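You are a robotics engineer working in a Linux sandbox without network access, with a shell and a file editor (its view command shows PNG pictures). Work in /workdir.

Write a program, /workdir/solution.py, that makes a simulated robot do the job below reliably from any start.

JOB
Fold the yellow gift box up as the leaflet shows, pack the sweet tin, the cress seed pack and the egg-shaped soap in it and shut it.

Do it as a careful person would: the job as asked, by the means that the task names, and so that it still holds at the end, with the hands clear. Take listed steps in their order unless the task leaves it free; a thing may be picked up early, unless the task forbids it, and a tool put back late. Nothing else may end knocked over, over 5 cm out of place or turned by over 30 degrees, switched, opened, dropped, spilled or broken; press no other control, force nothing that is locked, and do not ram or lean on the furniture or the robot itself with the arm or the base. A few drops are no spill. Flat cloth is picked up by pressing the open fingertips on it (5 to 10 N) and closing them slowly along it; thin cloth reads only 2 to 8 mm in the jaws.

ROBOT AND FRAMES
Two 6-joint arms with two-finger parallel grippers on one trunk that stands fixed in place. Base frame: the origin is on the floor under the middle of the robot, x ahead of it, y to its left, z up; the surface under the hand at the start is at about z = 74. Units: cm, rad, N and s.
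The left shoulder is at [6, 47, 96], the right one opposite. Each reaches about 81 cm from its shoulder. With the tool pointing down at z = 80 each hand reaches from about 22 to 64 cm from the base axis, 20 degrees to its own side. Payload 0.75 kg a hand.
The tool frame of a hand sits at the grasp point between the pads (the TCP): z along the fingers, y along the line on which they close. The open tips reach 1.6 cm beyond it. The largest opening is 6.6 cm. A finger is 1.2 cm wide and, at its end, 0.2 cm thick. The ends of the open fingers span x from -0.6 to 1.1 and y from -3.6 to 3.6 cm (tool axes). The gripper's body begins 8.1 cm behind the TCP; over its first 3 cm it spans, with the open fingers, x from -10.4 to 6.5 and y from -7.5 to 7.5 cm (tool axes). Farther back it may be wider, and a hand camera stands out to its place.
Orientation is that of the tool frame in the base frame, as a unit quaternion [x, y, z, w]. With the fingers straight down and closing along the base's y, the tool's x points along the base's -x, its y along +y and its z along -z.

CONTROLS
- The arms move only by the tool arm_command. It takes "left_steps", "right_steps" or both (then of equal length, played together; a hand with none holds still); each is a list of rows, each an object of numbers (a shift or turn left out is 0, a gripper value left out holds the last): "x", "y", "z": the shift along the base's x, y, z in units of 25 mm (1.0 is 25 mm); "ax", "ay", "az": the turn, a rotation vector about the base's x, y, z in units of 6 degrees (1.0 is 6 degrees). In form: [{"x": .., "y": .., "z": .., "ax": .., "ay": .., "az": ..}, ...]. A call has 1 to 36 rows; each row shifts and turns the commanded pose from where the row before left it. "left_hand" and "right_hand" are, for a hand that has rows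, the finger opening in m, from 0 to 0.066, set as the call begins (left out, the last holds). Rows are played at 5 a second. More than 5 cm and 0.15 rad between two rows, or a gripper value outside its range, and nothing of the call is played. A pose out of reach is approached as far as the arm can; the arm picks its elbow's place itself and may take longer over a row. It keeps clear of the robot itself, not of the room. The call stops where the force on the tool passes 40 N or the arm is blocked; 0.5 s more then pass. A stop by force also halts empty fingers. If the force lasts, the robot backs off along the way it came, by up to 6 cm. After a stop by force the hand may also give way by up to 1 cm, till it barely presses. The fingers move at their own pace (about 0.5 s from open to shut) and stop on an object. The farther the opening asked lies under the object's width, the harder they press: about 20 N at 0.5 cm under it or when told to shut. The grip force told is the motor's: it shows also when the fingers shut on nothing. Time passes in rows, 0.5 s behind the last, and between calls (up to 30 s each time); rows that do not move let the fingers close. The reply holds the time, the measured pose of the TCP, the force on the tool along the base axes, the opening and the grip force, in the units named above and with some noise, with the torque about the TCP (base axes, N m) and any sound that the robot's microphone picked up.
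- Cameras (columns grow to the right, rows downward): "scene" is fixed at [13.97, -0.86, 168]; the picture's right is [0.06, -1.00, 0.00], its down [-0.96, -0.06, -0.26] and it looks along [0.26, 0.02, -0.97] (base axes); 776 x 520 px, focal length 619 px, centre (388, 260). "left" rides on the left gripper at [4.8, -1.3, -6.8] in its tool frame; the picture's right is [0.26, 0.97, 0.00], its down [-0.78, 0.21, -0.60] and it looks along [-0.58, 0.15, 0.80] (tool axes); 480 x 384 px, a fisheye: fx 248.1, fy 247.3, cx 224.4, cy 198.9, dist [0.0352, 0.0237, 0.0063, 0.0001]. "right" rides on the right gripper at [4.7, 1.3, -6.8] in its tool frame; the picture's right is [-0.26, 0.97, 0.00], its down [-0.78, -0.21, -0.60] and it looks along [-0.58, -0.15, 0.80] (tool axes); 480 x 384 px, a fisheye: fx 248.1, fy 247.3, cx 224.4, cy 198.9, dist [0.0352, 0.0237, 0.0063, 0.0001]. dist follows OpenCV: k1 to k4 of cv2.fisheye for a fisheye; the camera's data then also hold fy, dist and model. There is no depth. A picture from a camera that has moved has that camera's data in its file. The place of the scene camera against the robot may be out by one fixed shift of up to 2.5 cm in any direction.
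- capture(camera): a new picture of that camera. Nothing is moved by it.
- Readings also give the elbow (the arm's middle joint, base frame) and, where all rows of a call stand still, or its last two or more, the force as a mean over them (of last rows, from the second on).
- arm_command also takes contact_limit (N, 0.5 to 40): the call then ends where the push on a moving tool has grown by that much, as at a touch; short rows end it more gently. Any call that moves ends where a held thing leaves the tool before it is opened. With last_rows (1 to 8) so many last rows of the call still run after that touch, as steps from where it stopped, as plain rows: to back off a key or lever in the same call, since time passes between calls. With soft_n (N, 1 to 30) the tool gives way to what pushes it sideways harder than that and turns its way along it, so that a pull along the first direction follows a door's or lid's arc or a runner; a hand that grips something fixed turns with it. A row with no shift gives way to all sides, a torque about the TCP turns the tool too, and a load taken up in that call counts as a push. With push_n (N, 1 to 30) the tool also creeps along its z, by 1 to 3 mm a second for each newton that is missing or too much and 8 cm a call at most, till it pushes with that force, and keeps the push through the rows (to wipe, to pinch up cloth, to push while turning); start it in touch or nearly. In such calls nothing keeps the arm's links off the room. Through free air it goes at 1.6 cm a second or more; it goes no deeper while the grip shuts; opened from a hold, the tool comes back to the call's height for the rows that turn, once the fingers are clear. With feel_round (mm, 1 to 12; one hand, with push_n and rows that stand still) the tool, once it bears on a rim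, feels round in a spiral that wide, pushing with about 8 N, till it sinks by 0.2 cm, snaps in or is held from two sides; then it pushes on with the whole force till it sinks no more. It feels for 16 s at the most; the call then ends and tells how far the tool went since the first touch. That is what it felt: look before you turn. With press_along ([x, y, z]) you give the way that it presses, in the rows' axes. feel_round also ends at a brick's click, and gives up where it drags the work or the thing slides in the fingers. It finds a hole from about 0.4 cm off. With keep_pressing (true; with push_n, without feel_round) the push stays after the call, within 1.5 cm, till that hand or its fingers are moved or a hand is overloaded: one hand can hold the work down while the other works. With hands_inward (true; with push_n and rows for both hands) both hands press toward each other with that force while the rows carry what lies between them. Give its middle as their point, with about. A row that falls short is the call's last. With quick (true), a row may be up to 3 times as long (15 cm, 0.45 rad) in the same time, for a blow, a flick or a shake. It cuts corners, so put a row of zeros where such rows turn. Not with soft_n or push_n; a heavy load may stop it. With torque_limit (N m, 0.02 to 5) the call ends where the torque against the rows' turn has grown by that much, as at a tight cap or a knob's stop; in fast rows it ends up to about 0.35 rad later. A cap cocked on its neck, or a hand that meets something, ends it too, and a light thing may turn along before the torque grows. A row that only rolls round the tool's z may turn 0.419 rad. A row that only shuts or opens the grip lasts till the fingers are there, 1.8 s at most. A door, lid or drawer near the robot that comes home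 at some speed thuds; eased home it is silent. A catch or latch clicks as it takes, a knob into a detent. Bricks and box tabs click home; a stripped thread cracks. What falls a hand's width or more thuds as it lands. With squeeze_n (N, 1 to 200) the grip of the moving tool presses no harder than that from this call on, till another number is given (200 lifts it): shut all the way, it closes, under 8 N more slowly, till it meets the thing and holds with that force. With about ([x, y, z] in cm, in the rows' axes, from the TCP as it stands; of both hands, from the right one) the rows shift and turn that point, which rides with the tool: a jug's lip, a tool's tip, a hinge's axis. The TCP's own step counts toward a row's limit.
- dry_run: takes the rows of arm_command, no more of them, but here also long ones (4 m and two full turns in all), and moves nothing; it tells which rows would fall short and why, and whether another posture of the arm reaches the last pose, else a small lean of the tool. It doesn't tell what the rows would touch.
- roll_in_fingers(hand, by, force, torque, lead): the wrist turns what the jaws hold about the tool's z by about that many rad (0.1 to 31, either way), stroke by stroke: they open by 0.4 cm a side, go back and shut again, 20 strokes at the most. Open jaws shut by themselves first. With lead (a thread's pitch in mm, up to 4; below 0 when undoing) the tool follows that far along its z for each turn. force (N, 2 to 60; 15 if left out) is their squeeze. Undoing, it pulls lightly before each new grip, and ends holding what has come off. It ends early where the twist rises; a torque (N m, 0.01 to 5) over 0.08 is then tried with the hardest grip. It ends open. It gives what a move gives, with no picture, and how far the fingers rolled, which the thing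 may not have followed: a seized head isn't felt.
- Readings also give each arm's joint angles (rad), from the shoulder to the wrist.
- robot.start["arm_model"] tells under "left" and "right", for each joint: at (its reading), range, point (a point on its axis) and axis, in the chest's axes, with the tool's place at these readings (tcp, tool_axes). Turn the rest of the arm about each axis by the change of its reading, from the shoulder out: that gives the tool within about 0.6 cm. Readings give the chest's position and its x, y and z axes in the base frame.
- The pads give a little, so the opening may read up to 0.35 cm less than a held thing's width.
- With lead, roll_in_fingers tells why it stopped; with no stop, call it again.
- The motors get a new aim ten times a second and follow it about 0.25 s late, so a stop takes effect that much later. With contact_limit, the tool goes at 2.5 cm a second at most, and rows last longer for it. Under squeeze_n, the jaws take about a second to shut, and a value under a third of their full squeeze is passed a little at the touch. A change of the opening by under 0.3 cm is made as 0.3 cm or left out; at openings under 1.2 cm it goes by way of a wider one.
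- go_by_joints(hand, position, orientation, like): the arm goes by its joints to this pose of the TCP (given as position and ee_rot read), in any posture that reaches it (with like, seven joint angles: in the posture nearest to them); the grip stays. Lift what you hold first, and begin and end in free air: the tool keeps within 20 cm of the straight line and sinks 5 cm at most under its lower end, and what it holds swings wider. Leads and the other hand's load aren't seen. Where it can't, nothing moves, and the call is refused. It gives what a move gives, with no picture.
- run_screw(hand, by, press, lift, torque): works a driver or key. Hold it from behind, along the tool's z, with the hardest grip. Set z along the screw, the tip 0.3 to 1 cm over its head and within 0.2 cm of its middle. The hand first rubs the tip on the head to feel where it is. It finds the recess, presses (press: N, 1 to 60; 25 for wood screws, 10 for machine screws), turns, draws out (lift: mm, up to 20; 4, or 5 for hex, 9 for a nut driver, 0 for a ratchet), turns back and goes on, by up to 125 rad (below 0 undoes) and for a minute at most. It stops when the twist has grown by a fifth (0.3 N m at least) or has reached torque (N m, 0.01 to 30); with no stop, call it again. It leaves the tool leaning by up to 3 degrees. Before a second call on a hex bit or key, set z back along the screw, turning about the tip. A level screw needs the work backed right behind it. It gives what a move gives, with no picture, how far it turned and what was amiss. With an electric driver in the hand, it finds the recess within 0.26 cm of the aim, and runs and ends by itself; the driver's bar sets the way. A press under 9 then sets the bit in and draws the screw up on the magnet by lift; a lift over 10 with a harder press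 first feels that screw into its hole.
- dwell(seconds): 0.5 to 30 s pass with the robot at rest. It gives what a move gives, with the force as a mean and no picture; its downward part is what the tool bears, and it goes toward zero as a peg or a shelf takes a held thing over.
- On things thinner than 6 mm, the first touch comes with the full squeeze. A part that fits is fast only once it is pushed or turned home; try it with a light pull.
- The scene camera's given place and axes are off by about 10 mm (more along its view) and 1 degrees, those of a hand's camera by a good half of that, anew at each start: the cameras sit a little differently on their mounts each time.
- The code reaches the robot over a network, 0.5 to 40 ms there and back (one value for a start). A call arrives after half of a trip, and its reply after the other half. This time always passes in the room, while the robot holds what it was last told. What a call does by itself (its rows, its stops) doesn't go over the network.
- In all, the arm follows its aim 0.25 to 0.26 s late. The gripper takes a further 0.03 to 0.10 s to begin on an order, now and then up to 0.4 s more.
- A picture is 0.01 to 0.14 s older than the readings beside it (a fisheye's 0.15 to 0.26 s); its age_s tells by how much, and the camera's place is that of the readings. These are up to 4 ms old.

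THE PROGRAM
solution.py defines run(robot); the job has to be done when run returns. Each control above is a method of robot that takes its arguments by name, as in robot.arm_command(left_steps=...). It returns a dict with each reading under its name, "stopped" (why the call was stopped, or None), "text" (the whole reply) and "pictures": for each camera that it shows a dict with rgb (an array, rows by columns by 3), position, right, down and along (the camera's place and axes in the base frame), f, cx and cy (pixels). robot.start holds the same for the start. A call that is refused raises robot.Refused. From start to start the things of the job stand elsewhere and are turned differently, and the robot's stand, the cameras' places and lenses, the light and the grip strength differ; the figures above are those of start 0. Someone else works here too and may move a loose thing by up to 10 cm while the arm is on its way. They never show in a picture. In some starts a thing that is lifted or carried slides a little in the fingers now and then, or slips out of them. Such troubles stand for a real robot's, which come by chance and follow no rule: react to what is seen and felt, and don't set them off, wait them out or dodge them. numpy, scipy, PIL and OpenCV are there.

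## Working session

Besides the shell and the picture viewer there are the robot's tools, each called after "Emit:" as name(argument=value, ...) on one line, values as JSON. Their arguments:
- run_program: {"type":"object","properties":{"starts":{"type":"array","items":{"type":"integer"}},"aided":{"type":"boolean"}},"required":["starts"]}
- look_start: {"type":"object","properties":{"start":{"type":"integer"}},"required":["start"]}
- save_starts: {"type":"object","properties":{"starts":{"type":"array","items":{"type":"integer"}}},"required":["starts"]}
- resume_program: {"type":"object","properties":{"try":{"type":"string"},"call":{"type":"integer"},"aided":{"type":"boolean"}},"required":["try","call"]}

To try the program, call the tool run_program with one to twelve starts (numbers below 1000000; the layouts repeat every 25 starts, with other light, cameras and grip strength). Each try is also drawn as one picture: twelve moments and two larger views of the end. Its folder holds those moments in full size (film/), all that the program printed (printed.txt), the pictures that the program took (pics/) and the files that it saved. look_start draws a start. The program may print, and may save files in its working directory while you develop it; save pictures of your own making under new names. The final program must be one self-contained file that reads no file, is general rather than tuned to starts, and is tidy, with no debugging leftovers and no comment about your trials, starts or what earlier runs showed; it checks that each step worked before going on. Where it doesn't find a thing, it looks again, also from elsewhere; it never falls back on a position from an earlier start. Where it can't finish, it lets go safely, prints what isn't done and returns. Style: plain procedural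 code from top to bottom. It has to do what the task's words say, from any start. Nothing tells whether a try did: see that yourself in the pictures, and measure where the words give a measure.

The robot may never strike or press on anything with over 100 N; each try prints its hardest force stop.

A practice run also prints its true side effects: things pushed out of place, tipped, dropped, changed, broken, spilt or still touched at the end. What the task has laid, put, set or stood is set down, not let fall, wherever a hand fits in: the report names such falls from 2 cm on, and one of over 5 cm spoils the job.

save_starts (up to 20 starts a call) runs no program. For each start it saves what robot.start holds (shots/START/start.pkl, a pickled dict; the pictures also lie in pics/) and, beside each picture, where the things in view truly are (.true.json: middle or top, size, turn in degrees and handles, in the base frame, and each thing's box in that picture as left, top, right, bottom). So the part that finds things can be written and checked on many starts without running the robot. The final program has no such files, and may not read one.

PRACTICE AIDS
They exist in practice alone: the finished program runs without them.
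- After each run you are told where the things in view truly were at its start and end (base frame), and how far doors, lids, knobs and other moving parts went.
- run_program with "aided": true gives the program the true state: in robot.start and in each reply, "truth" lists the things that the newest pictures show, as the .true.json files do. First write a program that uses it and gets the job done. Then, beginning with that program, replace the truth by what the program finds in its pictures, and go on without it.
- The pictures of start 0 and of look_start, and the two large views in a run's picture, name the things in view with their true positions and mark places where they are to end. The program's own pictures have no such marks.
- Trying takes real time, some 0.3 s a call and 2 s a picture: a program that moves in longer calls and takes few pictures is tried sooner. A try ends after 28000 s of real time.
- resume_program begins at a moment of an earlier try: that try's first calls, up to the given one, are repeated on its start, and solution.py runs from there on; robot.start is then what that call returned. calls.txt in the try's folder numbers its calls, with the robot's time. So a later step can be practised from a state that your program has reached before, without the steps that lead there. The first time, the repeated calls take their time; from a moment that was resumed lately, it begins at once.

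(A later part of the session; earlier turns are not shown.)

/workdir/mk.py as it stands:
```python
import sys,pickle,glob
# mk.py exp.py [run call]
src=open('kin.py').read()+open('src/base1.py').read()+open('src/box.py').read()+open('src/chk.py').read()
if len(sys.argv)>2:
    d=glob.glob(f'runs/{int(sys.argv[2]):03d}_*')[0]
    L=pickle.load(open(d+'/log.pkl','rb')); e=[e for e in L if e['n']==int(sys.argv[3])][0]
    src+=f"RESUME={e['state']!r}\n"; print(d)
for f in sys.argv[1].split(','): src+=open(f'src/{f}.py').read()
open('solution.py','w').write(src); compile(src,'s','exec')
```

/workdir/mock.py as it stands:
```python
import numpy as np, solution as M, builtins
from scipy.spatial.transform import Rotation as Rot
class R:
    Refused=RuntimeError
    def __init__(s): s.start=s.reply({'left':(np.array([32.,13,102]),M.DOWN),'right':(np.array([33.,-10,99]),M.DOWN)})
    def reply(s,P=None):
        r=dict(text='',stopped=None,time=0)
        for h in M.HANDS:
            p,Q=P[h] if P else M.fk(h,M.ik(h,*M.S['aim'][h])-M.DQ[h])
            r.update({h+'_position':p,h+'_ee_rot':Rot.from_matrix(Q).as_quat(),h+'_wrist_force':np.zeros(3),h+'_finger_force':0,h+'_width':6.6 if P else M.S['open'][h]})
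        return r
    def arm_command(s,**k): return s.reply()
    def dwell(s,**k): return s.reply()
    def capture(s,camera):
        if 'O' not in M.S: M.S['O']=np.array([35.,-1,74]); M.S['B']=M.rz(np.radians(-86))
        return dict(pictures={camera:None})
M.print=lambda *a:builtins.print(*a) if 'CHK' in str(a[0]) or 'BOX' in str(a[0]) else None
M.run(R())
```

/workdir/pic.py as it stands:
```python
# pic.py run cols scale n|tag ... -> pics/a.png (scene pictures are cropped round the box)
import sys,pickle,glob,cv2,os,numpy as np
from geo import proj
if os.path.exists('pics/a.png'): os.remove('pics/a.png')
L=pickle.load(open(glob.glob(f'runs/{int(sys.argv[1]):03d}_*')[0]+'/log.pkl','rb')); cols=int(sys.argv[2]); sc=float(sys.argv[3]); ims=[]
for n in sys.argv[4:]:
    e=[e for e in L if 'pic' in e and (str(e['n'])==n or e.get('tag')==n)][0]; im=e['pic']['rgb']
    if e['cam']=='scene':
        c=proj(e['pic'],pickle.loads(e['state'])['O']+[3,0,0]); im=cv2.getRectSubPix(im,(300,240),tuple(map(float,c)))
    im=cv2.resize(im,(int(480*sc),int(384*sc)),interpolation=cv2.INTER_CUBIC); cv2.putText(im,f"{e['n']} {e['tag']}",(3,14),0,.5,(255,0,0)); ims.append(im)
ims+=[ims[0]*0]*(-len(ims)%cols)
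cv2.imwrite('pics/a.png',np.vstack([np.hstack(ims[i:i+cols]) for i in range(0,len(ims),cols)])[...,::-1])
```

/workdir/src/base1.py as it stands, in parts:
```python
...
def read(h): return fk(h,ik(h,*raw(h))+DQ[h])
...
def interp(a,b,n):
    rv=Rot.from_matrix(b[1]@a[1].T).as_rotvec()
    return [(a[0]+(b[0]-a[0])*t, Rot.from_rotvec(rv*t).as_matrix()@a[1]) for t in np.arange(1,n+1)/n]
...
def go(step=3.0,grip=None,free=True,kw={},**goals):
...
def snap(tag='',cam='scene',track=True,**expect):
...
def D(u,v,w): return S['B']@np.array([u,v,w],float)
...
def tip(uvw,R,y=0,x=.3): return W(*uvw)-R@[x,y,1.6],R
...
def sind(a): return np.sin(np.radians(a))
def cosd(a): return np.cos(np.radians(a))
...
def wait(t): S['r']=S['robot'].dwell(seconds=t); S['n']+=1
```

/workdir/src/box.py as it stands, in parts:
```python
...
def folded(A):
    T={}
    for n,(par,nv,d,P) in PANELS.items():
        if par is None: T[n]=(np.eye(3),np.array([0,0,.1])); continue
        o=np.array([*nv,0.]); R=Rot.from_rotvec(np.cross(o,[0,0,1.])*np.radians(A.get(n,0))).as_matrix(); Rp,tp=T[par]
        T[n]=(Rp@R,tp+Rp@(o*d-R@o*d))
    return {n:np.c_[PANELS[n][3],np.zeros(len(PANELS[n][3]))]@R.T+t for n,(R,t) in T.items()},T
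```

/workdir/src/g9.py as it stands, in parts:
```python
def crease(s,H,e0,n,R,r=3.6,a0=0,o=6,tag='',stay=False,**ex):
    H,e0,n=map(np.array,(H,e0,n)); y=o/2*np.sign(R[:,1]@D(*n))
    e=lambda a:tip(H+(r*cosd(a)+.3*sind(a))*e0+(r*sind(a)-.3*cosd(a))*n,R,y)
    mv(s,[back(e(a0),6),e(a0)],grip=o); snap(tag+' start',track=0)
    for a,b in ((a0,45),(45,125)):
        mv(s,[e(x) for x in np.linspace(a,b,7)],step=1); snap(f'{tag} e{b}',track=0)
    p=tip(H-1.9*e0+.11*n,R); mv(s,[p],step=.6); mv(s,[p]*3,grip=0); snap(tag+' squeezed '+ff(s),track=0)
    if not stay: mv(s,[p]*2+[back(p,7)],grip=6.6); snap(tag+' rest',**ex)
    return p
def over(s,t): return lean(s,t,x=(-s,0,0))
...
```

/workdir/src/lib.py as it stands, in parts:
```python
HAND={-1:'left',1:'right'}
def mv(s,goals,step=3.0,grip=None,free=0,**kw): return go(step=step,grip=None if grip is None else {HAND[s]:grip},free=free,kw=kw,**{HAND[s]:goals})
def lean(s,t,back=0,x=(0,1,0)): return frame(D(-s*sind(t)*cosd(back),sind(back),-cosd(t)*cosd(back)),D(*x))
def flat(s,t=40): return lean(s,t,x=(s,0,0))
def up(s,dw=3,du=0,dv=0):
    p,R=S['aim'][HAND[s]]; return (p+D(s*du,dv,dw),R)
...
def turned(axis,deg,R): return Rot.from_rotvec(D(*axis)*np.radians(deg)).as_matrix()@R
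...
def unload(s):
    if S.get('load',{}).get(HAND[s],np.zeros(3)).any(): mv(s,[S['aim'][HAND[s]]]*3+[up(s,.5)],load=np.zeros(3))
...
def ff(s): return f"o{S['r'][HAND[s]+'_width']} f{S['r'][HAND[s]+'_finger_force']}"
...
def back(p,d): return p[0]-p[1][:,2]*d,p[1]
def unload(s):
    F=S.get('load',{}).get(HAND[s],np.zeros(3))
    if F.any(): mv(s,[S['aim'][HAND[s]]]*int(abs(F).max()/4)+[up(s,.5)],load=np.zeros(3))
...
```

Emit:
resume_program(try="036_start17", call=233, aided=true)

```text
start 17: the program ran to its end; ended at 433 s after 122 calls; force stops 0; side effects: none; picture: runs/037_start17/film.png
truly, at the start (base frame, cm): yellow gift box middle [36.4, -0.5, 74.1], turned -85.0 degrees; sweet tin middle [39.4, 26.7, 74.9], turned -29.0 degrees; yellow gift box inside top [36.8, -0.5, 74.2], turned -85.0 degrees; cress seed pack middle [31.3, 20.9, 74.9], turned 175.0 degrees; egg-shaped soap middle [64.7, -22.3, 74.9], turned 48.0 degrees; yellow gift box left inner wall middle [34.9, 16.2, 74.1], turned to -0.0 degrees (shut 90.0, open 0.0); yellow gift box left wall top middle [35.1, 13.5, 74.1], turned to -0.0 degrees (shut 90.0, open 0.0); yellow gift box left outer wall middle [35.4, 10.7, 74.1], turned to -0.0 degrees (shut 90.0, open 0.0); yellow gift box left front ear middle [27.9, 9.3, 74.1], turned to -0.0 degrees (shut 90.0, open 0.0); yellow gift box left back ear middle [42.9, 10.7, 74.1], turned to 0.0 degrees (shut 90.0, open 0.0); yellow gift box right front ear middle [29.8, -11.7, 74.1], turned to -0.0 degrees (shut 90.0, open 0.0); yellow gift box front wall middle [28.7, -1.2, 74.1], turned to 0.0 degrees (shut 90.0, open 0.0); yellow gift box right outer wall middle [37.4, -11.6, 74.1], turned to -0.0 degrees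 (shut 90.0, open 0.0); yellow gift box right wall top middle [37.6, -14.5, 74.1], turned to -0.0 degrees (shut 90.0, open 0.0); yellow gift box right inner wall middle [37.9, -17.2, 74.1], turned to -0.0 degrees (shut 90.0, open 0.0); yellow gift box left lid wing middle [50.9, 10.5, 74.1], turned to 0.0 degrees (shut 90.0, open 0.0)
truly, at the end (base frame, cm): yellow gift box middle [36.5, -1.7, 74.1], turned -83.0 degrees; sweet tin middle [39.2, -1.6, 75.1], turned -34.0 degrees; yellow gift box inside top [36.9, -1.7, 74.2], turned -83.0 degrees; cress seed pack middle [36.1, 3.4, 75.1], turned -173.0 degrees; egg-shaped soap middle [37.7, -6.4, 75.1], turned 96.0 degrees; yellow gift box right lid wing middle [37.4, -9.0, 81.5], turned to 103.1 degrees (shut 90.0, open 0.0); yellow gift box right wall top middle [37.6, -10.1, 79.3], turned to 88.4 degrees (shut 90.0, open 0.0); yellow gift box right front ear middle [34.7, -10.4, 76.5], turned to 89.4 degrees (shut 90.0, open 0.0); yellow gift box right outer wall middle [37.6, -10.3, 76.7], turned to 89.5 degrees (shut 90.0, open 0.0); yellow gift box tuck flap middle [32.9, -2.2, 84.3], turned to 96.6 degrees (shut 90.0, open 0.0); yellow gift box right inner wall middle [37.5, -9.8, 76.8], turned to 90.7 degrees (shut 90.0, open 0.0); yellow gift box left lid wing middle [35.5, 5.9, 81.4], turned to 92.3 degrees (shut 90.0, open 0.0); yellow gift box right back ear middle [40.4, -9.7, 76.5], turned to 89.5 degrees (shut 90.0, open 0.0); yellow gift box left wall top middle [35.5, 6.6, 79.3], turned to 88.3 degrees (shut 90.0, open 0.0); yellow gift box lid middle [37.9, -1.6, 82.7], turned to 45.5 degrees (shut 90.0, open 0.0); yellow gift box front wall middle [31.5, -2.4, 76.7], turned to 90.2 degrees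 (shut 90.0, open 0.0)
truly, parts that move: yellow gift box left inner wall turns from 90 (shut) to 0 (open) degrees: -0 at the start, -0 to 90.9 on the way, 90.9 at the end; yellow gift box left wall top turns from 90 (shut) to 0 (open) degrees: -0 at the start, -0 to 88.4 on the way, 88.3 at the end; yellow gift box left outer wall turns from 90 (shut) to 0 (open) degrees: -0 at the start, -0 to 89.5 on the way, 89.5 at the end; yellow gift box left front ear turns from 90 (shut) to 0 (open) degrees: -0 at the start, -0 to 89.4 on the way, 89.4 at the end; yellow gift box left back ear turns from 90 (shut) to 0 (open) degrees: 0 at the start, 0 to 89.5 on the way, 89.5 at the end; yellow gift box right front ear turns from 90 (shut) to 0 (open) degrees: -0 at the start, -0 to 89.4 on the way, 89.4 at the end; yellow gift box front wall turns from 90 (shut) to 0 (open) degrees: 0 at the start, 0 to 90.3 on the way, 90.2 at the end; yellow gift box right outer wall turns from 90 (shut) to 0 (open) degrees: -0 at the start, -0 to 89.5 on the way, 89.5 at the end
, 'tilt': 0, 'foot_top_z': [74.2, 76.0]}
cress seed pack [5.5, 3.6, 1.8] 0.0281259130186311
267 gripped o3.49 f12.2 (37.8, -2.4, 74.1, -94.0, 0) 
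269 over o3.49 f12.8 (37.8, -2.4, 74.1, -94.0, 0) 
271 down (37.8, -2.4, 74.1, -94.0, 0) 
274 packed (37.8, -2.4, 74.1, -94.0, 0) 
[-5.   -0.15  1.1 ] {'name': 'cress seed pack', 'centre': [38.0, 2.6, 75.1], 'size': [5.5, 3.6, 1.8], 'yaw': 177.0, 'tilt': 0, 'foot_top_z': [74.2, 76.0]}
sweet tin [4.6, 4.6, 1.9] 0.6866404661220611
278 gripped o4.45 f13.0 (37.8, -2.4, 74.1, -94.0, 0) 
280 over o4.45 f12.8 (37.8, -2.4, 74.1, -94.0, 0) 
282 down [l err [0.7 0.1 1.3]] (37.8, -2.4, 74.1, -94.0, 0) 
285 packed (37.6, -2.4, 74.1, -93.0, 0) 
[0.06 2.71 1.1 ] {'name': 'sweet tin', 'centre': [40.3, -2.6, 75.1], 'size': [4.6, 4.6, 1.9], 'yaw': -44.0, 'tilt': 0, 'foot_top_z': [74.2, 76.1]}
289 lid held o0.08 f33.4 (37.8, -2.4, 74.1, -93.0, 0) lid=1
292 tuck start (37.9, -2.5, 74.1, -93.0, 0) 
294 tuck e45 [r err [0.3 0.9 0.3]] (37.7, -2.6, 74.1, -94.0, 0) tuck=21
296 tuck e125 [r err [-0.1  0.2  0.7]] (37.8, -2.6, 74.1, -94.0, 0) tuck=118
299 tuck squeezed o0.57 f33.2 [r err [-0.3  0.1  0.6]] (38.3, -2.6, 74.2, -91.0, 1) tuck=160
302 tuck rest (38.2, -2.6, 74.1, -92.0, 0) tuck=97
305 rlw start (38.2, -2.6, 74.1, -92.0, 0) 
307 rlw e45 [r err [0.4 0.5 0.1]] (38.0, -2.5, 74.1, -93.0, 0) rlw=25
309 rlw e125 (38.0, -2.5, 74.1, -93.0, 0) rlw=131
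312 rlw squeezed o0.4 f32.6 (38.2, -2.6, 74.1, -92.0, 0) rlw=172
315 llw start (38.4, -2.4, 74.1, -94.0, 0) llw=4 lid=-1
317 llw e45 [l err [-0.4  0.6 -0.1]] (38.3, -2.4, 74.1, -94.0, 0) llw=44
319 llw e125 (38.4, -2.4, 74.1, -94.0, 0) llw=118
322 llw squeezed o0.29 f33.2 (38.3, -2.6, 74.1, -93.0, 0) llw=172
324 llw rest (38.4, -2.5, 74.1, -94.0, 0) llw=92
326 rlw rest (38.4, -2.5, 74.1, -94.0, 0) rlw=103
328 stop (38.4, -2.5, 74.1, -94.0, 0) 
331 25 (38.2, -2.6, 74.1, -87.0, 0) B=92 F=90 lid=18
333 55 [l err [-0.2  0.7  0.2]] (38.2, -2.5, 74.1, -86.0, 0) lid=46
336 before tuck [l err [-0.2  0.5  0.2]] (38.2, -2.5, 74.1, -86.0, 0) lid=46
338 tuck pushed [l err [-0.2  0.5  0.2]] (38.2, -2.5, 74.1, -86.0, 0) tuck=115
340 70 (38.3, -2.5, 74.1, -85.0, 0) lid=64
343 r gone (38.3, -2.5, 74.1, -85.0, 0) tuck=105
345 80 (37.8, -2.8, 74.1, -83.0, 0) lid=77 tuck=100
347 90 [l err [0.3 0.6 1.3]] (38.0, -3.2, 74.1, -83.0, 0) lid=78
349 pressed [l err [0.4 0.6 1.2]] (38.0, -3.2, 74.1, -83.0, 0) rlw=104
352 left (36.5, -1.7, 74.1, -83.0, 0) lid=46 rlw=103 tuck=97
354 end (36.5, -1.7, 74.1, -83.0, 0) 
..
```

```bash
cd /workdir; head -16 runs/037_start17/printed.txt | cut -c1-120; python3 pic.py 37 3 0.9 285 331 338 341 343 349
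```

```text
234 s [r err [-0.5 -0.5 -0.2]] (37.8, -2.4, 74.1, -94.0, 0) 
236 s [r err [-0.4 -0.6 -0.2]] (37.8, -2.4, 74.1, -94.0, 0) 
240 gripped o5.27 f12.2 (37.8, -2.4, 74.1, -94.0, 0) 
242 there o5.27 f12.4 (37.8, -2.4, 74.1, -94.0, 0) 
244 left (37.8, -2.4, 74.1, -94.0, 0) 
248 gripped o3.49 f12.9 (37.8, -2.4, 74.1, -94.0, 0) 
250 there o3.49 f12.1 (37.8, -2.4, 74.1, -94.0, 0) 
252 left (37.8, -2.4, 74.1, -94.0, 0) 
egg-shaped soap [4.0, 5.4, 1.8] 0.35009407405675086
256 gripped o3.93 f13.2 (37.8, -2.4, 74.1, -94.0, 0) 
258 over o3.93 f12.5 (37.8, -2.4, 74.1, -94.0, 0) 
260 down (37.8, -2.4, 74.1, -94.0, 0) 
263 packed (37.8, -2.4, 74.1, -94.0, 0) 
[ 4.14 -0.41  1.1 ] {'name': 'egg-shaped soap', 'centre': [37.1, -6.5, 75.1], 'size': [4.0, 5.4, 1.8], 'yaw': 87.0, 'til
cress seed pack [5.5, 3.6, 1.8] 0.0281259130186311
267 gripped o3.49 f12.2 (37.8, -2.4, 74.1, -94.0, 0) 
```

View /workdir/pics/a.png

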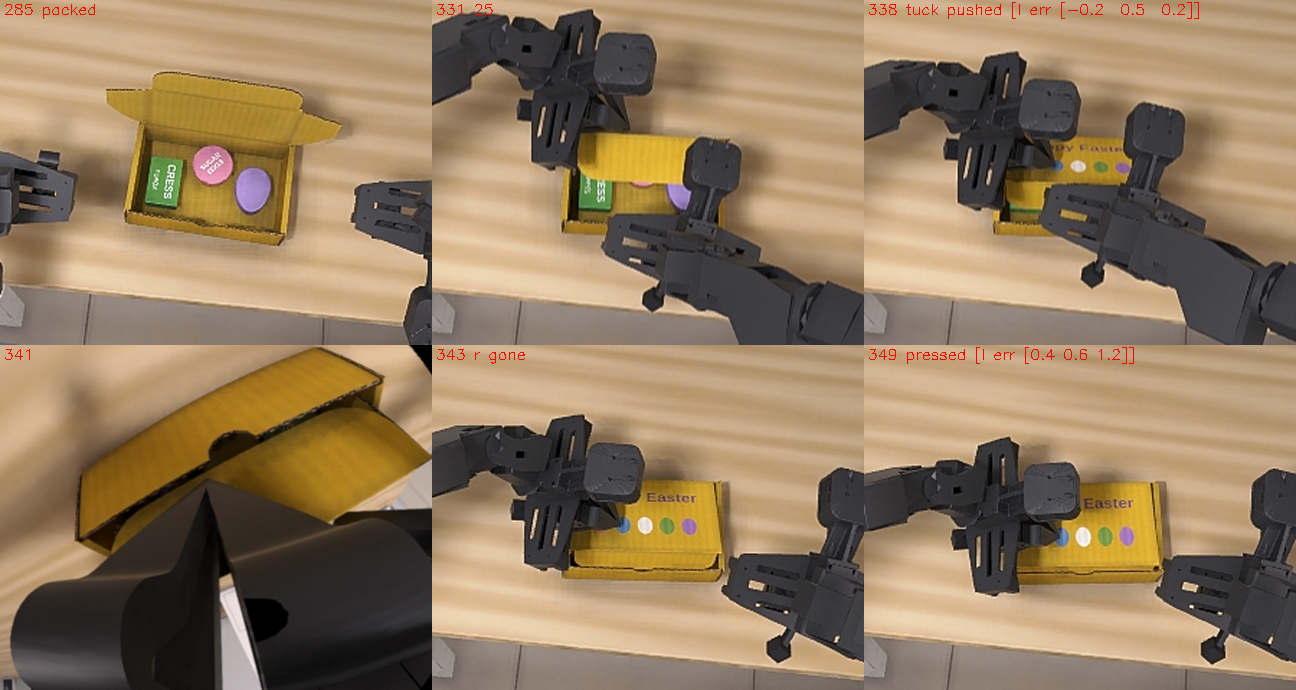

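```bash
cd /workdir
cat > src/g12.py <<'E'
def flaps():
    g=tip((-6.3,5.11,11.3),over(-1,65)); mv(-1,[back(g,10),g],grip=5,step=2); mv(-1,[g]*3,grip=0); snap('lid held '+ff(-1))
    mv(1,[tip((20,5,24),flat(1,20)),tip((8,9,24),flat(1,20))],free=True)
    p=crease(1,(1,5.11,15.25),(0,0,1),(0,-1,0),flat(1,20),a0=-15,tag='tuck',stay=True); wait(12); mv(1,[p]*2+[back(p,7)],grip=6.6); snap('tuck rest',tuck=98)
    mv(1,[tip((16,9,19),over(1,65))],free=True)
    crease(1,(7.79,5.11,11.5),(1,0,0),(0,-1,0),over(1,65),r=3.4,a0=-15,tag='rlw',rlw=92)
    R=lean(1,0,back=35,x=(0,-1,0)); p=tip((8.3,-2.2,3),R); mv(1,[tip((18,-4,12),R),back(p,6),p],grip=3); mv(1,[p]*3,grip=0); snap('wall held '+ff(1))
    mv(-1,[g,g,back(g,8)],grip=5)
    crease(-1,(-7.79,5.11,9.8),(-1,0,0),(0,-1,0),over(-1,65),r=3.2,a0=-15,tag='llw',llw=93)
    mv(1,[p]*2+[back(p,6)],grip=3); snap('free')
def shut():
    onlid=lambda a,d=.1,r=8.0:tip((-1.5,5.11-r*sind(a)+d*cosd(a),5.28+r*cosd(a)+d*sind(a)+.3),flat(-1,48))
    R=lean(1,22,back=20,x=(0,-1,0))
    def ontuck(a,f):
        Rm,t=folded(dict(B=90,lid=a,tuck=f))[1]['tuck']; return tip(Rm@[1,20.26+2.1,-.1]+t,R,0,-.3)
    stop=lambda d:tip((0,-5.2-d,3.2),R,0,-.3)
    mv(1,[tip((10,-9,7),R),stop(2),stop(0)],grip=0); snap('stop',track=0)
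    mv(-1,[tip((-14,9,17),flat(-1,48)),onlid(0,3)],grip=0)
    for a,b in ((0,25),(25,53)): mv(-1,[onlid(x) for x in np.linspace(a,b,6)],step=.8); snap(f'{b}',track=0,lid=b)
    wait(8); q=ontuck(53,98); mv(1,[stop(2),(q[0]+D(0,-1.5,0),R)],step=1); snap('before tuck',track=0)
    mv(1,[ontuck(53,122)],step=.6); snap('tuck pushed',track=0,tuck=115)
    go(step=.5,free=0,left=[onlid(a) for a in (60,67,74)],right=[ontuck(a,f) for a,f in ((60,122),(67,118),(74,112))]); snap('74',track=0,lid=74); snap('',cam='right')
    mv(1,[up(1,1,0,-2),up(1,6,10,-3)]); snap('r gone',track=0)
    for a in (82,86,90): mv(-1,[onlid(a)],step=.5); snap(f'{a}',track=0,lid=a)
    mv(-1,[onlid(90)]*4,load=np.array([0,0,-8])); snap('pressed',track=0); unload(-1); mv(-1,[up(-1,5,3),up(-1,12,12)]); snap('left'); wait(30); snap('end'); snap('',cam='right')
def main(robot):
    flaps(); shut()
E
python3 mk.py lib,g2,g3,g4,g5,g9,g11,g12 37 274 && python3 mock.py
```

```text
runs/037_start17
   CHK 280 {'r reach': 3.14}
   BOX tuck e125 ['rcube-tuck:0.5']
   BOX tuck squeezed o0 f0 ['rcube-tuck:0.4']
   CHK 321 {'r q5lo': 0.25}
   CHK 326 {'hands': (2.0, 'lfinger-1', 'rrail')}
   CHK 333 {'hands': (1.9, 'rfinger1', 'lfinger1')}
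```

Emit:
resume_program(try="037_start17", call=274, aided=true)

```text
start 17: the program ran to its end; ended at 447 s after 77 calls; force stops 0; side effects: none; picture: runs/038_start17/film.png
truly, at the start (base frame, cm): yellow gift box middle [36.4, -0.5, 74.1], turned -85.0 degrees; sweet tin middle [39.4, 26.7, 74.9], turned -29.0 degrees; yellow gift box inside top [36.8, -0.5, 74.2], turned -85.0 degrees; cress seed pack middle [31.3, 20.9, 74.9], turned 175.0 degrees; egg-shaped soap middle [64.7, -22.3, 74.9], turned 48.0 degrees; yellow gift box left inner wall middle [34.9, 16.2, 74.1], turned to -0.0 degrees (shut 90.0, open 0.0); yellow gift box left wall top middle [35.1, 13.5, 74.1], turned to -0.0 degrees (shut 90.0, open 0.0); yellow gift box left outer wall middle [35.4, 10.7, 74.1], turned to -0.0 degrees (shut 90.0, open 0.0); yellow gift box left front ear middle [27.9, 9.3, 74.1], turned to -0.0 degrees (shut 90.0, open 0.0); yellow gift box left back ear middle [42.9, 10.7, 74.1], turned to 0.0 degrees (shut 90.0, open 0.0); yellow gift box right front ear middle [29.8, -11.7, 74.1], turned to -0.0 degrees (shut 90.0, open 0.0); yellow gift box front wall middle [28.7, -1.2, 74.1], turned to 0.0 degrees (shut 90.0, open 0.0); yellow gift box right outer wall middle [37.4, -11.6, 74.1], turned to -0.0 degrees (shut 90.0, open 0.0); yellow gift box right wall top middle [37.6, -14.5, 74.1], turned to -0.0 degrees (shut 90.0, open 0.0); yellow gift box right inner wall middle [37.9, -17.2, 74.1], turned to -0.0 degrees (shut 90.0, open 0.0); yellow gift box left lid wing middle [50.9, 10.5, 74.1], turned to 0.0 degrees (shut 90.0, open 0.0)
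truly, at the end (base frame, cm): yellow gift box middle [37.8, -1.9, 74.1], turned -87.0 degrees; sweet tin middle [39.6, 24.9, 74.9], turned -26.0 degrees; yellow gift box inside top [38.2, -1.9, 74.2], turned -87.0 degrees; cress seed pack middle [37.3, 3.1, 75.1], turned -176.0 degrees; egg-shaped soap middle [37.5, -6.0, 75.1], turned 94.0 degrees; yellow gift box right lid wing middle [38.0, -9.6, 80.8], turned to 91.2 degrees (shut 90.0, open 0.0); yellow gift box right wall top middle [38.3, -10.2, 79.3], turned to 88.1 degrees (shut 90.0, open 0.0); yellow gift box right front ear middle [35.4, -10.4, 76.6], turned to 89.4 degrees (shut 90.0, open 0.0); yellow gift box tuck flap middle [33.6, -2.1, 83.1], turned to 96.0 degrees (shut 90.0, open 0.0); yellow gift box right outer wall middle [38.3, -10.5, 76.7], turned to 89.5 degrees (shut 90.0, open 0.0); yellow gift box right inner wall middle [38.3, -10.0, 76.8], turned to 91.1 degrees (shut 90.0, open 0.0); yellow gift box left lid wing middle [37.1, 5.8, 80.8], turned to 91.0 degrees (shut 90.0, open 0.0); yellow gift box left wall top middle [37.4, 6.5, 79.3], turned to 88.2 degrees (shut 90.0, open 0.0); yellow gift box lid middle [38.8, -1.8, 82.2], turned to 53.0 degrees (shut 90.0, open 0.0); yellow gift box right back ear middle [41.2, -10.1, 76.5], turned to 89.5 degrees (shut 90.0, open 0.0); yellow gift box front wall middle [32.7, -2.2, 76.7], turned to 89.4 degrees (shut 90.0, open 0.0)
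truly, parts that move: yellow gift box left inner wall turns from 90 (shut) to 0 (open) degrees: -0 at the start, -0 to 91 on the way, 91 at the end; yellow gift box left wall top turns from 90 (shut) to 0 (open) degrees: -0 at the start, -0 to 88.4 on the way, 88.2 at the end; yellow gift box left outer wall turns from 90 (shut) to 0 (open) degrees: -0 at the start, -0 to 89.5 on the way, 89.5 at the end; yellow gift box left front ear turns from 90 (shut) to 0 (open) degrees: -0 at the start, -0 to 89.4 on the way, 89.4 at the end; yellow gift box left back ear turns from 90 (shut) to 0 (open) degrees: 0 at the start, 0 to 89.5 on the way, 89.4 at the end; yellow gift box right front ear turns from 90 (shut) to 0 (open) degrees: -0 at the start, -0 to 89.7 on the way, 89.4 at the end; yellow gift box front wall turns from 90 (shut) to 0 (open) degrees: 0 at the start, 0 to 90.3 on the way, 89.4 at the end; yellow gift box right outer wall turns from 90 (shut) to 0 (open) degrees: -0 at the start, -0 to 90.3 on the way, 89.5 at the end
278 lid held o0.08 f32.5 (37.8, -2.4, 74.1, -94.0, 0) lid=1
281 tuck start (37.9, -2.5, 74.1, -94.0, 0) 
283 tuck e45 [r err [0.1 0.7 0.4]] (37.7, -2.6, 74.1, -95.0, 0) B=90 tuck=22
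285 tuck e125 [r err [-0.2  0.2  0.6]] (37.8, -2.6, 74.1, -95.0, 0) tuck=120
288 tuck squeezed o0.65 f32.6 (38.2, -2.5, 74.2, -93.0, 1) tuck=159
291 tuck rest (38.2, -2.5, 74.1, -93.0, 0) tuck=96
294 rlw start (38.2, -2.5, 74.1, -94.0, 0) 
296 rlw e45 [r err [0.4 0.6 0. ]] (38.0, -2.4, 74.1, -95.0, 0) rlw=24
298 rlw e125 (38.1, -2.5, 74.1, -94.0, 0) rlw=132
301 rlw squeezed o0.42 f33.0 (38.2, -2.6, 74.1, -93.0, 0) rlw=172
303 rlw rest (38.2, -2.5, 74.1, -93.0, 0) rlw=92
306 wall held o0.55 f33.0 (38.3, -2.5, 74.1, -94.0, 0) riw=92
309 llw start (38.3, -2.4, 74.1, -93.0, 0) llw=1
311 llw e45 [l err [-0.5  0.4 -0.2]] (38.2, -2.3, 74.2, -93.0, 1) llw=20 row=90
313 llw e125 (38.3, -2.3, 74.2, -93.0, 1) llw=130 lid=-1
316 llw squeezed o0.36 f32.7 (38.3, -2.3, 74.1, -93.0, 0) llw=172
318 llw rest (38.3, -2.3, 74.1, -93.0, 0) llw=91
320 free (38.3, -2.3, 74.1, -93.0, 0) rwt=88
322 stop (38.5, -2.4, 74.1, -94.0, 0) 
325 25 (38.6, -2.2, 74.3, -92.0, 3) F=90 lid=24
327 53 [l err [-0.2  0.8  0.2]] (38.6, -2.2, 74.3, -92.0, 2) lid=48 tuck=100
330 before tuck (37.8, -2.0, 74.1, -87.0, 0) B=92 lid=46 tuck=96
332 tuck pushed [r err [-0.4 -0.4  0.1]] (37.8, -2.0, 74.1, -87.0, 0) tuck=122
334 74 [l err [-0.   0.7  0.4]] (37.9, -1.9, 74.1, -87.0, 0) lid=67 tuck=113
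335  [l err [-0.   0.7  0.4]] (37.9, -1.9, 74.1, -87.0, 0) 
337 r gone (37.9, -1.9, 74.1, -87.0, 0) lid=71 tuck=103
339 82 (37.9, -1.9, 74.1, -87.0, 0) lid=82 tuck=98
341 86 (37.9, -1.9, 74.1, -87.0, 0) lid=86 tuck=97
343 90 (37.9, -1.9, 74.1, -87.0, 0) lid=90 tuck=96
345 pressed (37.9, -1.9, 74.1, -87.0, 0) lid=91
348 left (37.8, -1.9, 74.1, -87.0, 0) lid=53
350 end (37.8, -1.9, 74.1, -87.0, 0) 
..
```

```bash
cd /workdir
python3 - <<'E'
s=open('src/g9.py').read()
s=s.replace("stay=False,**ex","stay=False,sq=0,**ex").replace("mv(s,[p]*3,grip=0); snap(tag+' squeezed","mv(s,[p]*3,grip=sq); snap(tag+' squeezed")
open('src/g9.py','w').write(s)
s=open('src/g12.py').read()
s=s.replace("tag='tuck',stay=True); wait(12);","tag='tuck',stay=True,sq=1.3);").replace("back=20,x=(0,-1,0))","back=28,x=(0,-1,0))").replace("R=lean(1,22,","R=lean(1,14,")
s=s.replace("q=ontuck(53,98); mv(1,[stop(2),(q[0]+D(0,-1.5,0),R)],step=1)","q=ontuck(50,78); mv(1,[stop(2),(q[0]+D(0,-3.5,-1),R),(q[0]+D(0,-1,.5),R)],step=1)").replace("mv(1,[ontuck(53,122)],step=.6)","mv(1,[ontuck(53,95),ontuck(53,122)],step=.6)")
open('src/g12.py','w').write(s)
E
python3 mk.py lib,g2,g3,g4,g5,g9,g11,g12 37 274 && python3 mock.py
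```

```text
runs/037_start17
   CHK 280 {'r reach': 3.14}
   BOX tuck e125 ['rcube-tuck:0.5']
   BOX tuck squeezed o1.3 f0 ['rcube-tuck:0.4']
   CHK 320 {'r cube-trunk': 1.39}
   CHK 328 {'r cube-trunk': 1.39, 'hands': (1.4, 'rrail', 'lrail')}
   CHK 330 {'hands': (1.2, 'rrail', 'lrail')}
   CHK 332 {'hands': (1.3, 'rrail', 'lrail')}
   CHK 335 {'hands': (1.3, 'rrail', 'lrail')}
```

Emit:
resume_program(try="037_start17", call=274, aided=true)

```text
start 17: the program ran to its end; ended at 434 s after 76 calls; force stops 0; side effects: none; picture: runs/039_start17/film.png
truly, at the start (base frame, cm): yellow gift box middle [36.4, -0.5, 74.1], turned -85.0 degrees; sweet tin middle [39.4, 26.7, 74.9], turned -29.0 degrees; yellow gift box inside top [36.8, -0.5, 74.2], turned -85.0 degrees; cress seed pack middle [31.3, 20.9, 74.9], turned 175.0 degrees; egg-shaped soap middle [64.7, -22.3, 74.9], turned 48.0 degrees; yellow gift box left inner wall middle [34.9, 16.2, 74.1], turned to -0.0 degrees (shut 90.0, open 0.0); yellow gift box left wall top middle [35.1, 13.5, 74.1], turned to -0.0 degrees (shut 90.0, open 0.0); yellow gift box left outer wall middle [35.4, 10.7, 74.1], turned to -0.0 degrees (shut 90.0, open 0.0); yellow gift box left front ear middle [27.9, 9.3, 74.1], turned to -0.0 degrees (shut 90.0, open 0.0); yellow gift box left back ear middle [42.9, 10.7, 74.1], turned to 0.0 degrees (shut 90.0, open 0.0); yellow gift box right front ear middle [29.8, -11.7, 74.1], turned to -0.0 degrees (shut 90.0, open 0.0); yellow gift box front wall middle [28.7, -1.2, 74.1], turned to 0.0 degrees (shut 90.0, open 0.0); yellow gift box right outer wall middle [37.4, -11.6, 74.1], turned to -0.0 degrees (shut 90.0, open 0.0); yellow gift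 box right wall top middle [37.6, -14.5, 74.1], turned to -0.0 degrees (shut 90.0, open 0.0); yellow gift box right inner wall middle [37.9, -17.2, 74.1], turned to -0.0 degrees (shut 90.0, open 0.0); yellow gift box left lid wing middle [50.9, 10.5, 74.1], turned to 0.0 degrees (shut 90.0, open 0.0)
truly, at the end (base frame, cm): yellow gift box middle [37.5, -2.3, 74.1], turned -86.0 degrees; sweet tin middle [39.6, 24.9, 74.9], turned -26.0 degrees; yellow gift box inside top [37.9, -2.2, 74.2], turned -86.0 degrees; cress seed pack middle [36.9, 2.6, 75.1], turned -175.0 degrees; egg-shaped soap middle [37.3, -6.5, 75.1], turned 94.0 degrees; yellow gift box right wall top middle [38.1, -10.6, 79.3], turned to 88.2 degrees (shut 90.0, open 0.0); yellow gift box right front ear middle [35.2, -10.8, 76.6], turned to 89.4 degrees (shut 90.0, open 0.0); yellow gift box right lid wing middle [38.0, -10.0, 77.2], turned to 90.9 degrees (shut 90.0, open 0.0); yellow gift box right outer wall middle [38.2, -10.9, 76.7], turned to 89.5 degrees (shut 90.0, open 0.0); yellow gift box right inner wall middle [38.1, -10.3, 76.8], turned to 91.0 degrees (shut 90.0, open 0.0); yellow gift box right back ear middle [41.0, -10.4, 76.5], turned to 89.5 degrees (shut 90.0, open 0.0); yellow gift box left wall top middle [36.9, 6.1, 79.3], turned to 88.2 degrees (shut 90.0, open 0.0); yellow gift box front wall middle [32.4, -2.7, 76.7], turned to 89.1 degrees (shut 90.0, open 0.0); yellow gift box tuck flap middle [32.6, -2.7, 76.6], turned to 88.5 degrees (shut 90.0, open 0.0); yellow gift box lid middle [37.5, -2.3, 79.1], turned to 91.0 degrees (shut 90.0, open 0.0); yellow gift box left lid wing middle [36.8, 5.4, 77.2], turned to 91.0 degrees (shut 90.0, open 0.0)
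truly, parts that move: yellow gift box left inner wall turns from 90 (shut) to 0 (open) degrees: -0 at the start, -0 to 91 on the way, 91 at the end; yellow gift box left wall top turns from 90 (shut) to 0 (open) degrees: -0 at the start, -0 to 88.4 on the way, 88.2 at the end; yellow gift box left outer wall turns from 90 (shut) to 0 (open) degrees: -0 at the start, -0 to 89.5 on the way, 89.5 at the end; yellow gift box left front ear turns from 90 (shut) to 0 (open) degrees: -0 at the start, -0 to 89.4 on the way, 89.4 at the end; yellow gift box left back ear turns from 90 (shut) to 0 (open) degrees: 0 at the start, 0 to 89.5 on the way, 89.5 at the end; yellow gift box right front ear turns from 90 (shut) to 0 (open) degrees: -0 at the start, -0 to 89.8 on the way, 89.4 at the end; yellow gift box front wall turns from 90 (shut) to 0 (open) degrees: 0 at the start, 0 to 90.4 on the way, 89.1 at the end; yellow gift box right outer wall turns from 90 (shut) to 0 (open) degrees: -0 at the start, -0 to 90.4 on the way, 89.5 at the end
278 lid held o0.08 f32.7 (37.9, -2.4, 74.1, -94.0, 0) lid=1
281 tuck start (38.0, -2.5, 74.1, -94.0, 0) 
283 tuck e45 [r err [0.2 0.7 0.4]] (37.8, -2.7, 74.1, -95.0, 0) B=90 tuck=22
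285 tuck e125 [r err [-0.2  0.2  0.6]] (37.8, -2.7, 74.1, -95.0, 0) tuck=120
288 tuck squeezed o1.32 f1.4 [r err [-0.5 -0.1  0.4]] (38.5, -2.5, 74.1, -93.0, 0) tuck=146
290 tuck rest (38.4, -2.5, 74.1, -93.0, 0) tuck=77
293 rlw start (38.4, -2.5, 74.1, -93.0, 0) 
295 rlw e45 (38.1, -2.5, 74.1, -95.0, 0) rlw=24
297 rlw e125 (38.2, -2.6, 74.1, -94.0, 0) rlw=135
300 rlw squeezed o0.42 f33.0 (38.4, -2.6, 74.1, -93.0, 0) rlw=172
302 rlw rest (38.4, -2.6, 74.1, -93.0, 0) rlw=91
305 wall held o0.55 f33.3 (38.4, -2.6, 74.1, -93.0, 0) rwt=89
308 llw start (38.4, -2.5, 74.1, -93.0, 0) 
310 llw e45 [l err [-0.6  0.5 -0.2]] (38.4, -2.4, 74.2, -93.0, 1) llw=21 row=90
312 llw e125 (38.4, -2.5, 74.3, -93.0, 1) llw=128 lid=2
315 llw squeezed o0.36 f33.5 (38.5, -2.5, 74.1, -93.0, 0) llw=172 lid=0
317 llw rest (38.5, -2.5, 74.1, -93.0, 0) B=90 llw=91
319 free (38.5, -2.5, 74.1, -93.0, 0) rwt=88
321 stop (38.7, -2.5, 74.1, -93.0, 0) 
324 25 (38.9, -2.4, 74.4, -92.0, 3) F=90 lid=24
326 53 [l err [-0.4  1.4  0.4]] (38.6, -2.2, 74.1, -91.0, 0) lid=42 tuck=72
329 before tuck [l err [-0.1  0.8  0.7]] [r err [-0.2 -1.  -0.6]] (37.4, -2.4, 74.1, -88.0, 0) B=92 lid=36 tuck=80
331 tuck pushed [l err [-0.2  1.   0.8]] [r err [-0.3 -1.2 -0.5]] (37.5, -2.3, 74.1, -87.0, 0) lid=35 tuck=113
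333 74 [l err [-0.1  0.9  0.4]] (37.6, -2.3, 74.1, -86.0, 0) lid=64 tuck=122
334  [l err [-0.1  0.9  0.4]] (37.6, -2.3, 74.1, -86.0, 0) 
336 r gone [l err [0.1 0.6 0.1]] (37.6, -2.3, 74.1, -86.0, 0) lid=68 tuck=104
338 82 (37.5, -2.3, 74.1, -86.0, 0) lid=82 tuck=97
340 86 (37.5, -2.3, 74.1, -86.0, 0) lid=86 tuck=93
342 90 (37.5, -2.3, 74.1, -86.0, 0) lid=91 tuck=88
344 pressed (37.5, -2.3, 74.1, -86.0, 0) 
347 left (37.5, -2.3, 74.1, -86.0, 0) 
349 end (37.5, -2.3, 74.1, -86.0, 0) 
..
```

```bash
cd /workdir
cat > src/g13.py <<'E'
def shut():
    onlid=lambda a,d=.1:(lambda r:tip((-.8,5.11-r*sind(a)+d*cosd(a),5.28+r*cosd(a)+d*sind(a)+.3),flat(-1,48)))(np.interp(a,[0,25],[8.8,7.6]))
    R=lean(1,22,back=20,x=(0,-1,0))
    def ontuck(a,f):
        Rm,t=folded(dict(B=90,lid=a,tuck=f))[1]['tuck']; return tip(Rm@[1.5,20.26+2.5,-.1]+t,R,0,-.3)
    mv(1,[tip((12,-8,11),R)],grip=0)
    mv(-1,[tip((-14,9,17),flat(-1,48)),onlid(0,3)],grip=0)
    for a,b in ((-8,10),(10,25),(25,52)): mv(-1,[onlid(x) for x in np.linspace(a,b,6)],step=.8); snap(f'{b}',track=0,lid=b)
    wait(8); snap('',cam='right',track=0); q=ontuck(48,78); mv(1,[(q[0]+D(0,-1.5,2),R)],step=2); snap('before tuck',track=0)
    mv(1,[q,ontuck(50,98),ontuck(52,122)],step=.6); snap('tuck pushed',track=0,tuck=115)
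    for A in (((57,123),(62,122)),((68,118),(74,112))): go(step=.5,free=0,left=[onlid(a) for a,f in A],right=[ontuck(a,f) for a,f in A]); snap('74',track=0,lid=74)
    mv(1,[up(1,1,0,-2),up(1,6,10,-3)]); snap('r gone',track=0)
    mv(-1,[onlid(82),onlid(90)],step=.5)
    mv(-1,[onlid(90)]*4,load=np.array([0,0,-8])); snap('pressed',track=0); unload(-1); mv(-1,[up(-1,5,3),up(-1,12,12)]); snap('left'); wait(30); wait(30); wait(30); snap('end'); snap('',cam='right')
def main(robot):
    shut()
E
python3 mk.py lib,g2,g3,g4,g5,g9,g11,g13 39 319 && python3 mock.py
```

```text
runs/039_start17
   CHK 332 {'hands': (1.9, 'rrail', 'lrail')}
   CHK 334 {'hands': (2.0, 'lfinger-1', 'rfinger1')}
```

Emit:
resume_program(try="039_start17", call=319, aided=true)

```text
start 17: the program ran to its end; ended at 495 s after 31 calls; force stops 0; side effects: none; picture: runs/040_start17/film.png
truly, at the start (base frame, cm): yellow gift box middle [36.4, -0.5, 74.1], turned -85.0 degrees; sweet tin middle [39.4, 26.7, 74.9], turned -29.0 degrees; yellow gift box inside top [36.8, -0.5, 74.2], turned -85.0 degrees; cress seed pack middle [31.3, 20.9, 74.9], turned 175.0 degrees; egg-shaped soap middle [64.7, -22.3, 74.9], turned 48.0 degrees; yellow gift box left inner wall middle [34.9, 16.2, 74.1], turned to -0.0 degrees (shut 90.0, open 0.0); yellow gift box left wall top middle [35.1, 13.5, 74.1], turned to -0.0 degrees (shut 90.0, open 0.0); yellow gift box left outer wall middle [35.4, 10.7, 74.1], turned to -0.0 degrees (shut 90.0, open 0.0); yellow gift box left front ear middle [27.9, 9.3, 74.1], turned to -0.0 degrees (shut 90.0, open 0.0); yellow gift box left back ear middle [42.9, 10.7, 74.1], turned to 0.0 degrees (shut 90.0, open 0.0); yellow gift box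 right front ear middle [29.8, -11.7, 74.1], turned to -0.0 degrees (shut 90.0, open 0.0); yellow gift box front wall middle [28.7, -1.2, 74.1], turned to 0.0 degrees (shut 90.0, open 0.0); yellow gift box right outer wall middle [37.4, -11.6, 74.1], turned to -0.0 degrees (shut 90.0, open 0.0); yellow gift box right wall top middle [37.6, -14.5, 74.1], turned to -0.0 degrees (shut 90.0, open 0.0); yellow gift box right inner wall middle [37.9, -17.2, 74.1], turned to -0.0 degrees (shut 90.0, open 0.0); yellow gift box left lid wing middle [50.9, 10.5, 74.1], turned to 0.0 degrees (shut 90.0, open 0.0)
truly, at the end (base frame, cm): yellow gift box middle [39.4, -1.8, 74.1], turned -85.0 degrees; sweet tin middle [39.6, 24.9, 74.9], turned -26.0 degrees; yellow gift box inside top [39.8, -1.7, 74.2], turned -85.0 degrees; cress seed pack middle [38.8, 3.2, 75.1], turned -174.0 degrees; egg-shaped soap middle [39.3, -5.9, 75.1], turned 95.0 degrees; yellow gift box right lid wing middle [39.9, -9.5, 80.9], turned to 90.9 degrees (shut 90.0, open 0.0); yellow gift box tuck flap middle [34.4, -2.2, 84.5], turned to 59.9 degrees (shut 90.0, open 0.0); yellow gift box right wall top middle [40.2, -10.1, 79.3], turned to 88.2 degrees (shut 90.0, open 0.0); yellow gift box right front ear middle [37.3, -10.4, 76.5], turned to 89.5 degrees (shut 90.0, open 0.0); yellow gift box left lid wing middle [38.5, 5.9, 80.9], turned to 91.0 degrees (shut 90.0, open 0.0); yellow gift box right outer wall middle [40.2, -10.3, 76.7], turned to 89.5 degrees (shut 90.0, open 0.0); yellow gift box left wall top middle [38.7, 6.6, 79.3], turned to 88.2 degrees (shut 90.0, open 0.0); yellow gift box right inner wall middle [40.1, -9.8, 76.8], turned to 91.0 degrees (shut 90.0, open 0.0); yellow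 gift box front wall middle [34.4, -2.2, 76.7], turned to 90.9 degrees (shut 90.0, open 0.0); yellow gift box lid middle [40.4, -1.7, 82.4], turned to 51.1 degrees (shut 90.0, open 0.0); yellow gift box right back ear middle [43.0, -9.8, 76.5], turned to 89.5 degrees (shut 90.0, open 0.0)
truly, parts that move: yellow gift box left inner wall turns from 90 (shut) to 0 (open) degrees: -0 at the start, -0 to 90.9 on the way, 90.9 at the end; yellow gift box left wall top turns from 90 (shut) to 0 (open) degrees: -0 at the start, -0 to 88.4 on the way, 88.2 at the end; yellow gift box left outer wall turns from 90 (shut) to 0 (open) degrees: -0 at the start, -0 to 89.5 on the way, 89.5 at the end; yellow gift box left front ear turns from 90 (shut) to 0 (open) degrees: -0 at the start, -0 to 89.4 on the way, 89.4 at the end; yellow gift box left back ear turns from 90 (shut) to 0 (open) degrees: 0 at the start, 0 to 89.5 on the way, 89.5 at the end; yellow gift box right front ear turns from 90 (shut) to 0 (open) degrees: -0 at the start, -0 to 89.8 on the way, 89.5 at the end; yellow gift box front wall turns from 90 (shut) to 0 (open) degrees: 0 at the start, 0 to 91.5 on the way, 90.9 at the end; yellow gift box right outer wall turns from 90 (shut) to 0 (open) degrees: -0 at the start, -0 to 90.4 on the way, 89.5 at the end
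323 10 (38.3, -2.4, 74.1, -92.0, 0) B=92 lid=10
325 25 (38.3, -2.4, 74.1, -92.0, 0) lid=24
327 52 (38.2, -2.4, 74.1, -92.0, 0) lid=47
331 before tuck (38.0, -2.4, 74.1, -91.0, 0) 
333 tuck pushed (39.4, -2.0, 74.1, -85.0, 0) lid=54 tuck=96
335 74 (39.6, -2.0, 74.1, -84.0, 0) lid=62 tuck=95
337 74 (39.6, -2.0, 74.1, -84.0, 0) lid=75 tuck=86
339 r gone (39.6, -2.0, 74.1, -84.0, 0) tuck=76
342 pressed (39.6, -2.0, 74.1, -84.0, 0) F=92 lid=87 tuck=53
345 left (39.4, -1.8, 74.1, -85.0, 0) lid=51 tuck=60
349 end (39.4, -1.8, 74.1, -85.0, 0) 
..
```

```bash
cd /workdir
cat > src/g14.py <<'E'
def shut(s=1,a=2.4,b=2.3):
    def at(th,o,bk,r=9.97-a,d=.12):
        R=turned((1,0,0),bk,flat(s,10)); return tip((0,5.11-r*sind(th)+d*cosd(th),5.28+r*cosd(th)+d*sind(th)),R,o/2*np.sign(R[:,1]@D(0,1,0)))
    def vee(th,f):
        o=np.sqrt(a*a+b*b+2*a*b*cosd(f)); return at(th,o+.15,np.degrees(np.arcsin(b*sind(f)/o))-90+th),o+.15
    p=at(0,6.6,0,8.8,1); mv(s,[tip((s*15,-2,22),flat(s,10)),back(p,6),p],grip=6.6)
    mv(s,[at(x,6.6,0,np.interp(x,[0,25],[8.8,9.97-a])) for x in np.linspace(0,50,11)],step=.8); snap('50',track=0,lid=50)
    for f in (80,95,110,125):
        p,o=vee(50,f); mv(s,[p],grip=o,step=1); snap(f'v{f} '+ff(s),cam=HAND[s],track=0,tuck=f)
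    for th in (60,71): mv(s,[vee(th,125)[0]],step=.6); snap(f'th{th}',cam=HAND[s],track=0,lid=th)
    for f in (112,98):
        p,o=vee(72,f); mv(s,[p],grip=o,step=1); snap(f'v{f} '+ff(s),cam=HAND[s],track=0,tuck=f)
    mv(s,[at(74,4,10)],grip=4); snap('free',cam=HAND[s],track=0)
    mv(s,[at(82,4,0),at(90,4,0)],step=.6); snap('90',track=0,lid=90,tuck=90)
    mv(s,[at(90,4,0)]*4,load=np.array([0,0,-8])); snap('pressed',track=0); unload(s); mv(s,[up(s,5,0),up(s,12,12)]); snap('left'); wait(30); wait(30); wait(30); snap('end')
def main(robot):
    shut()
E
python3 mk.py lib,g2,g3,g4,g5,g9,g11,g14 39 319 && python3 mock.py
```

```text
runs/039_start17
```

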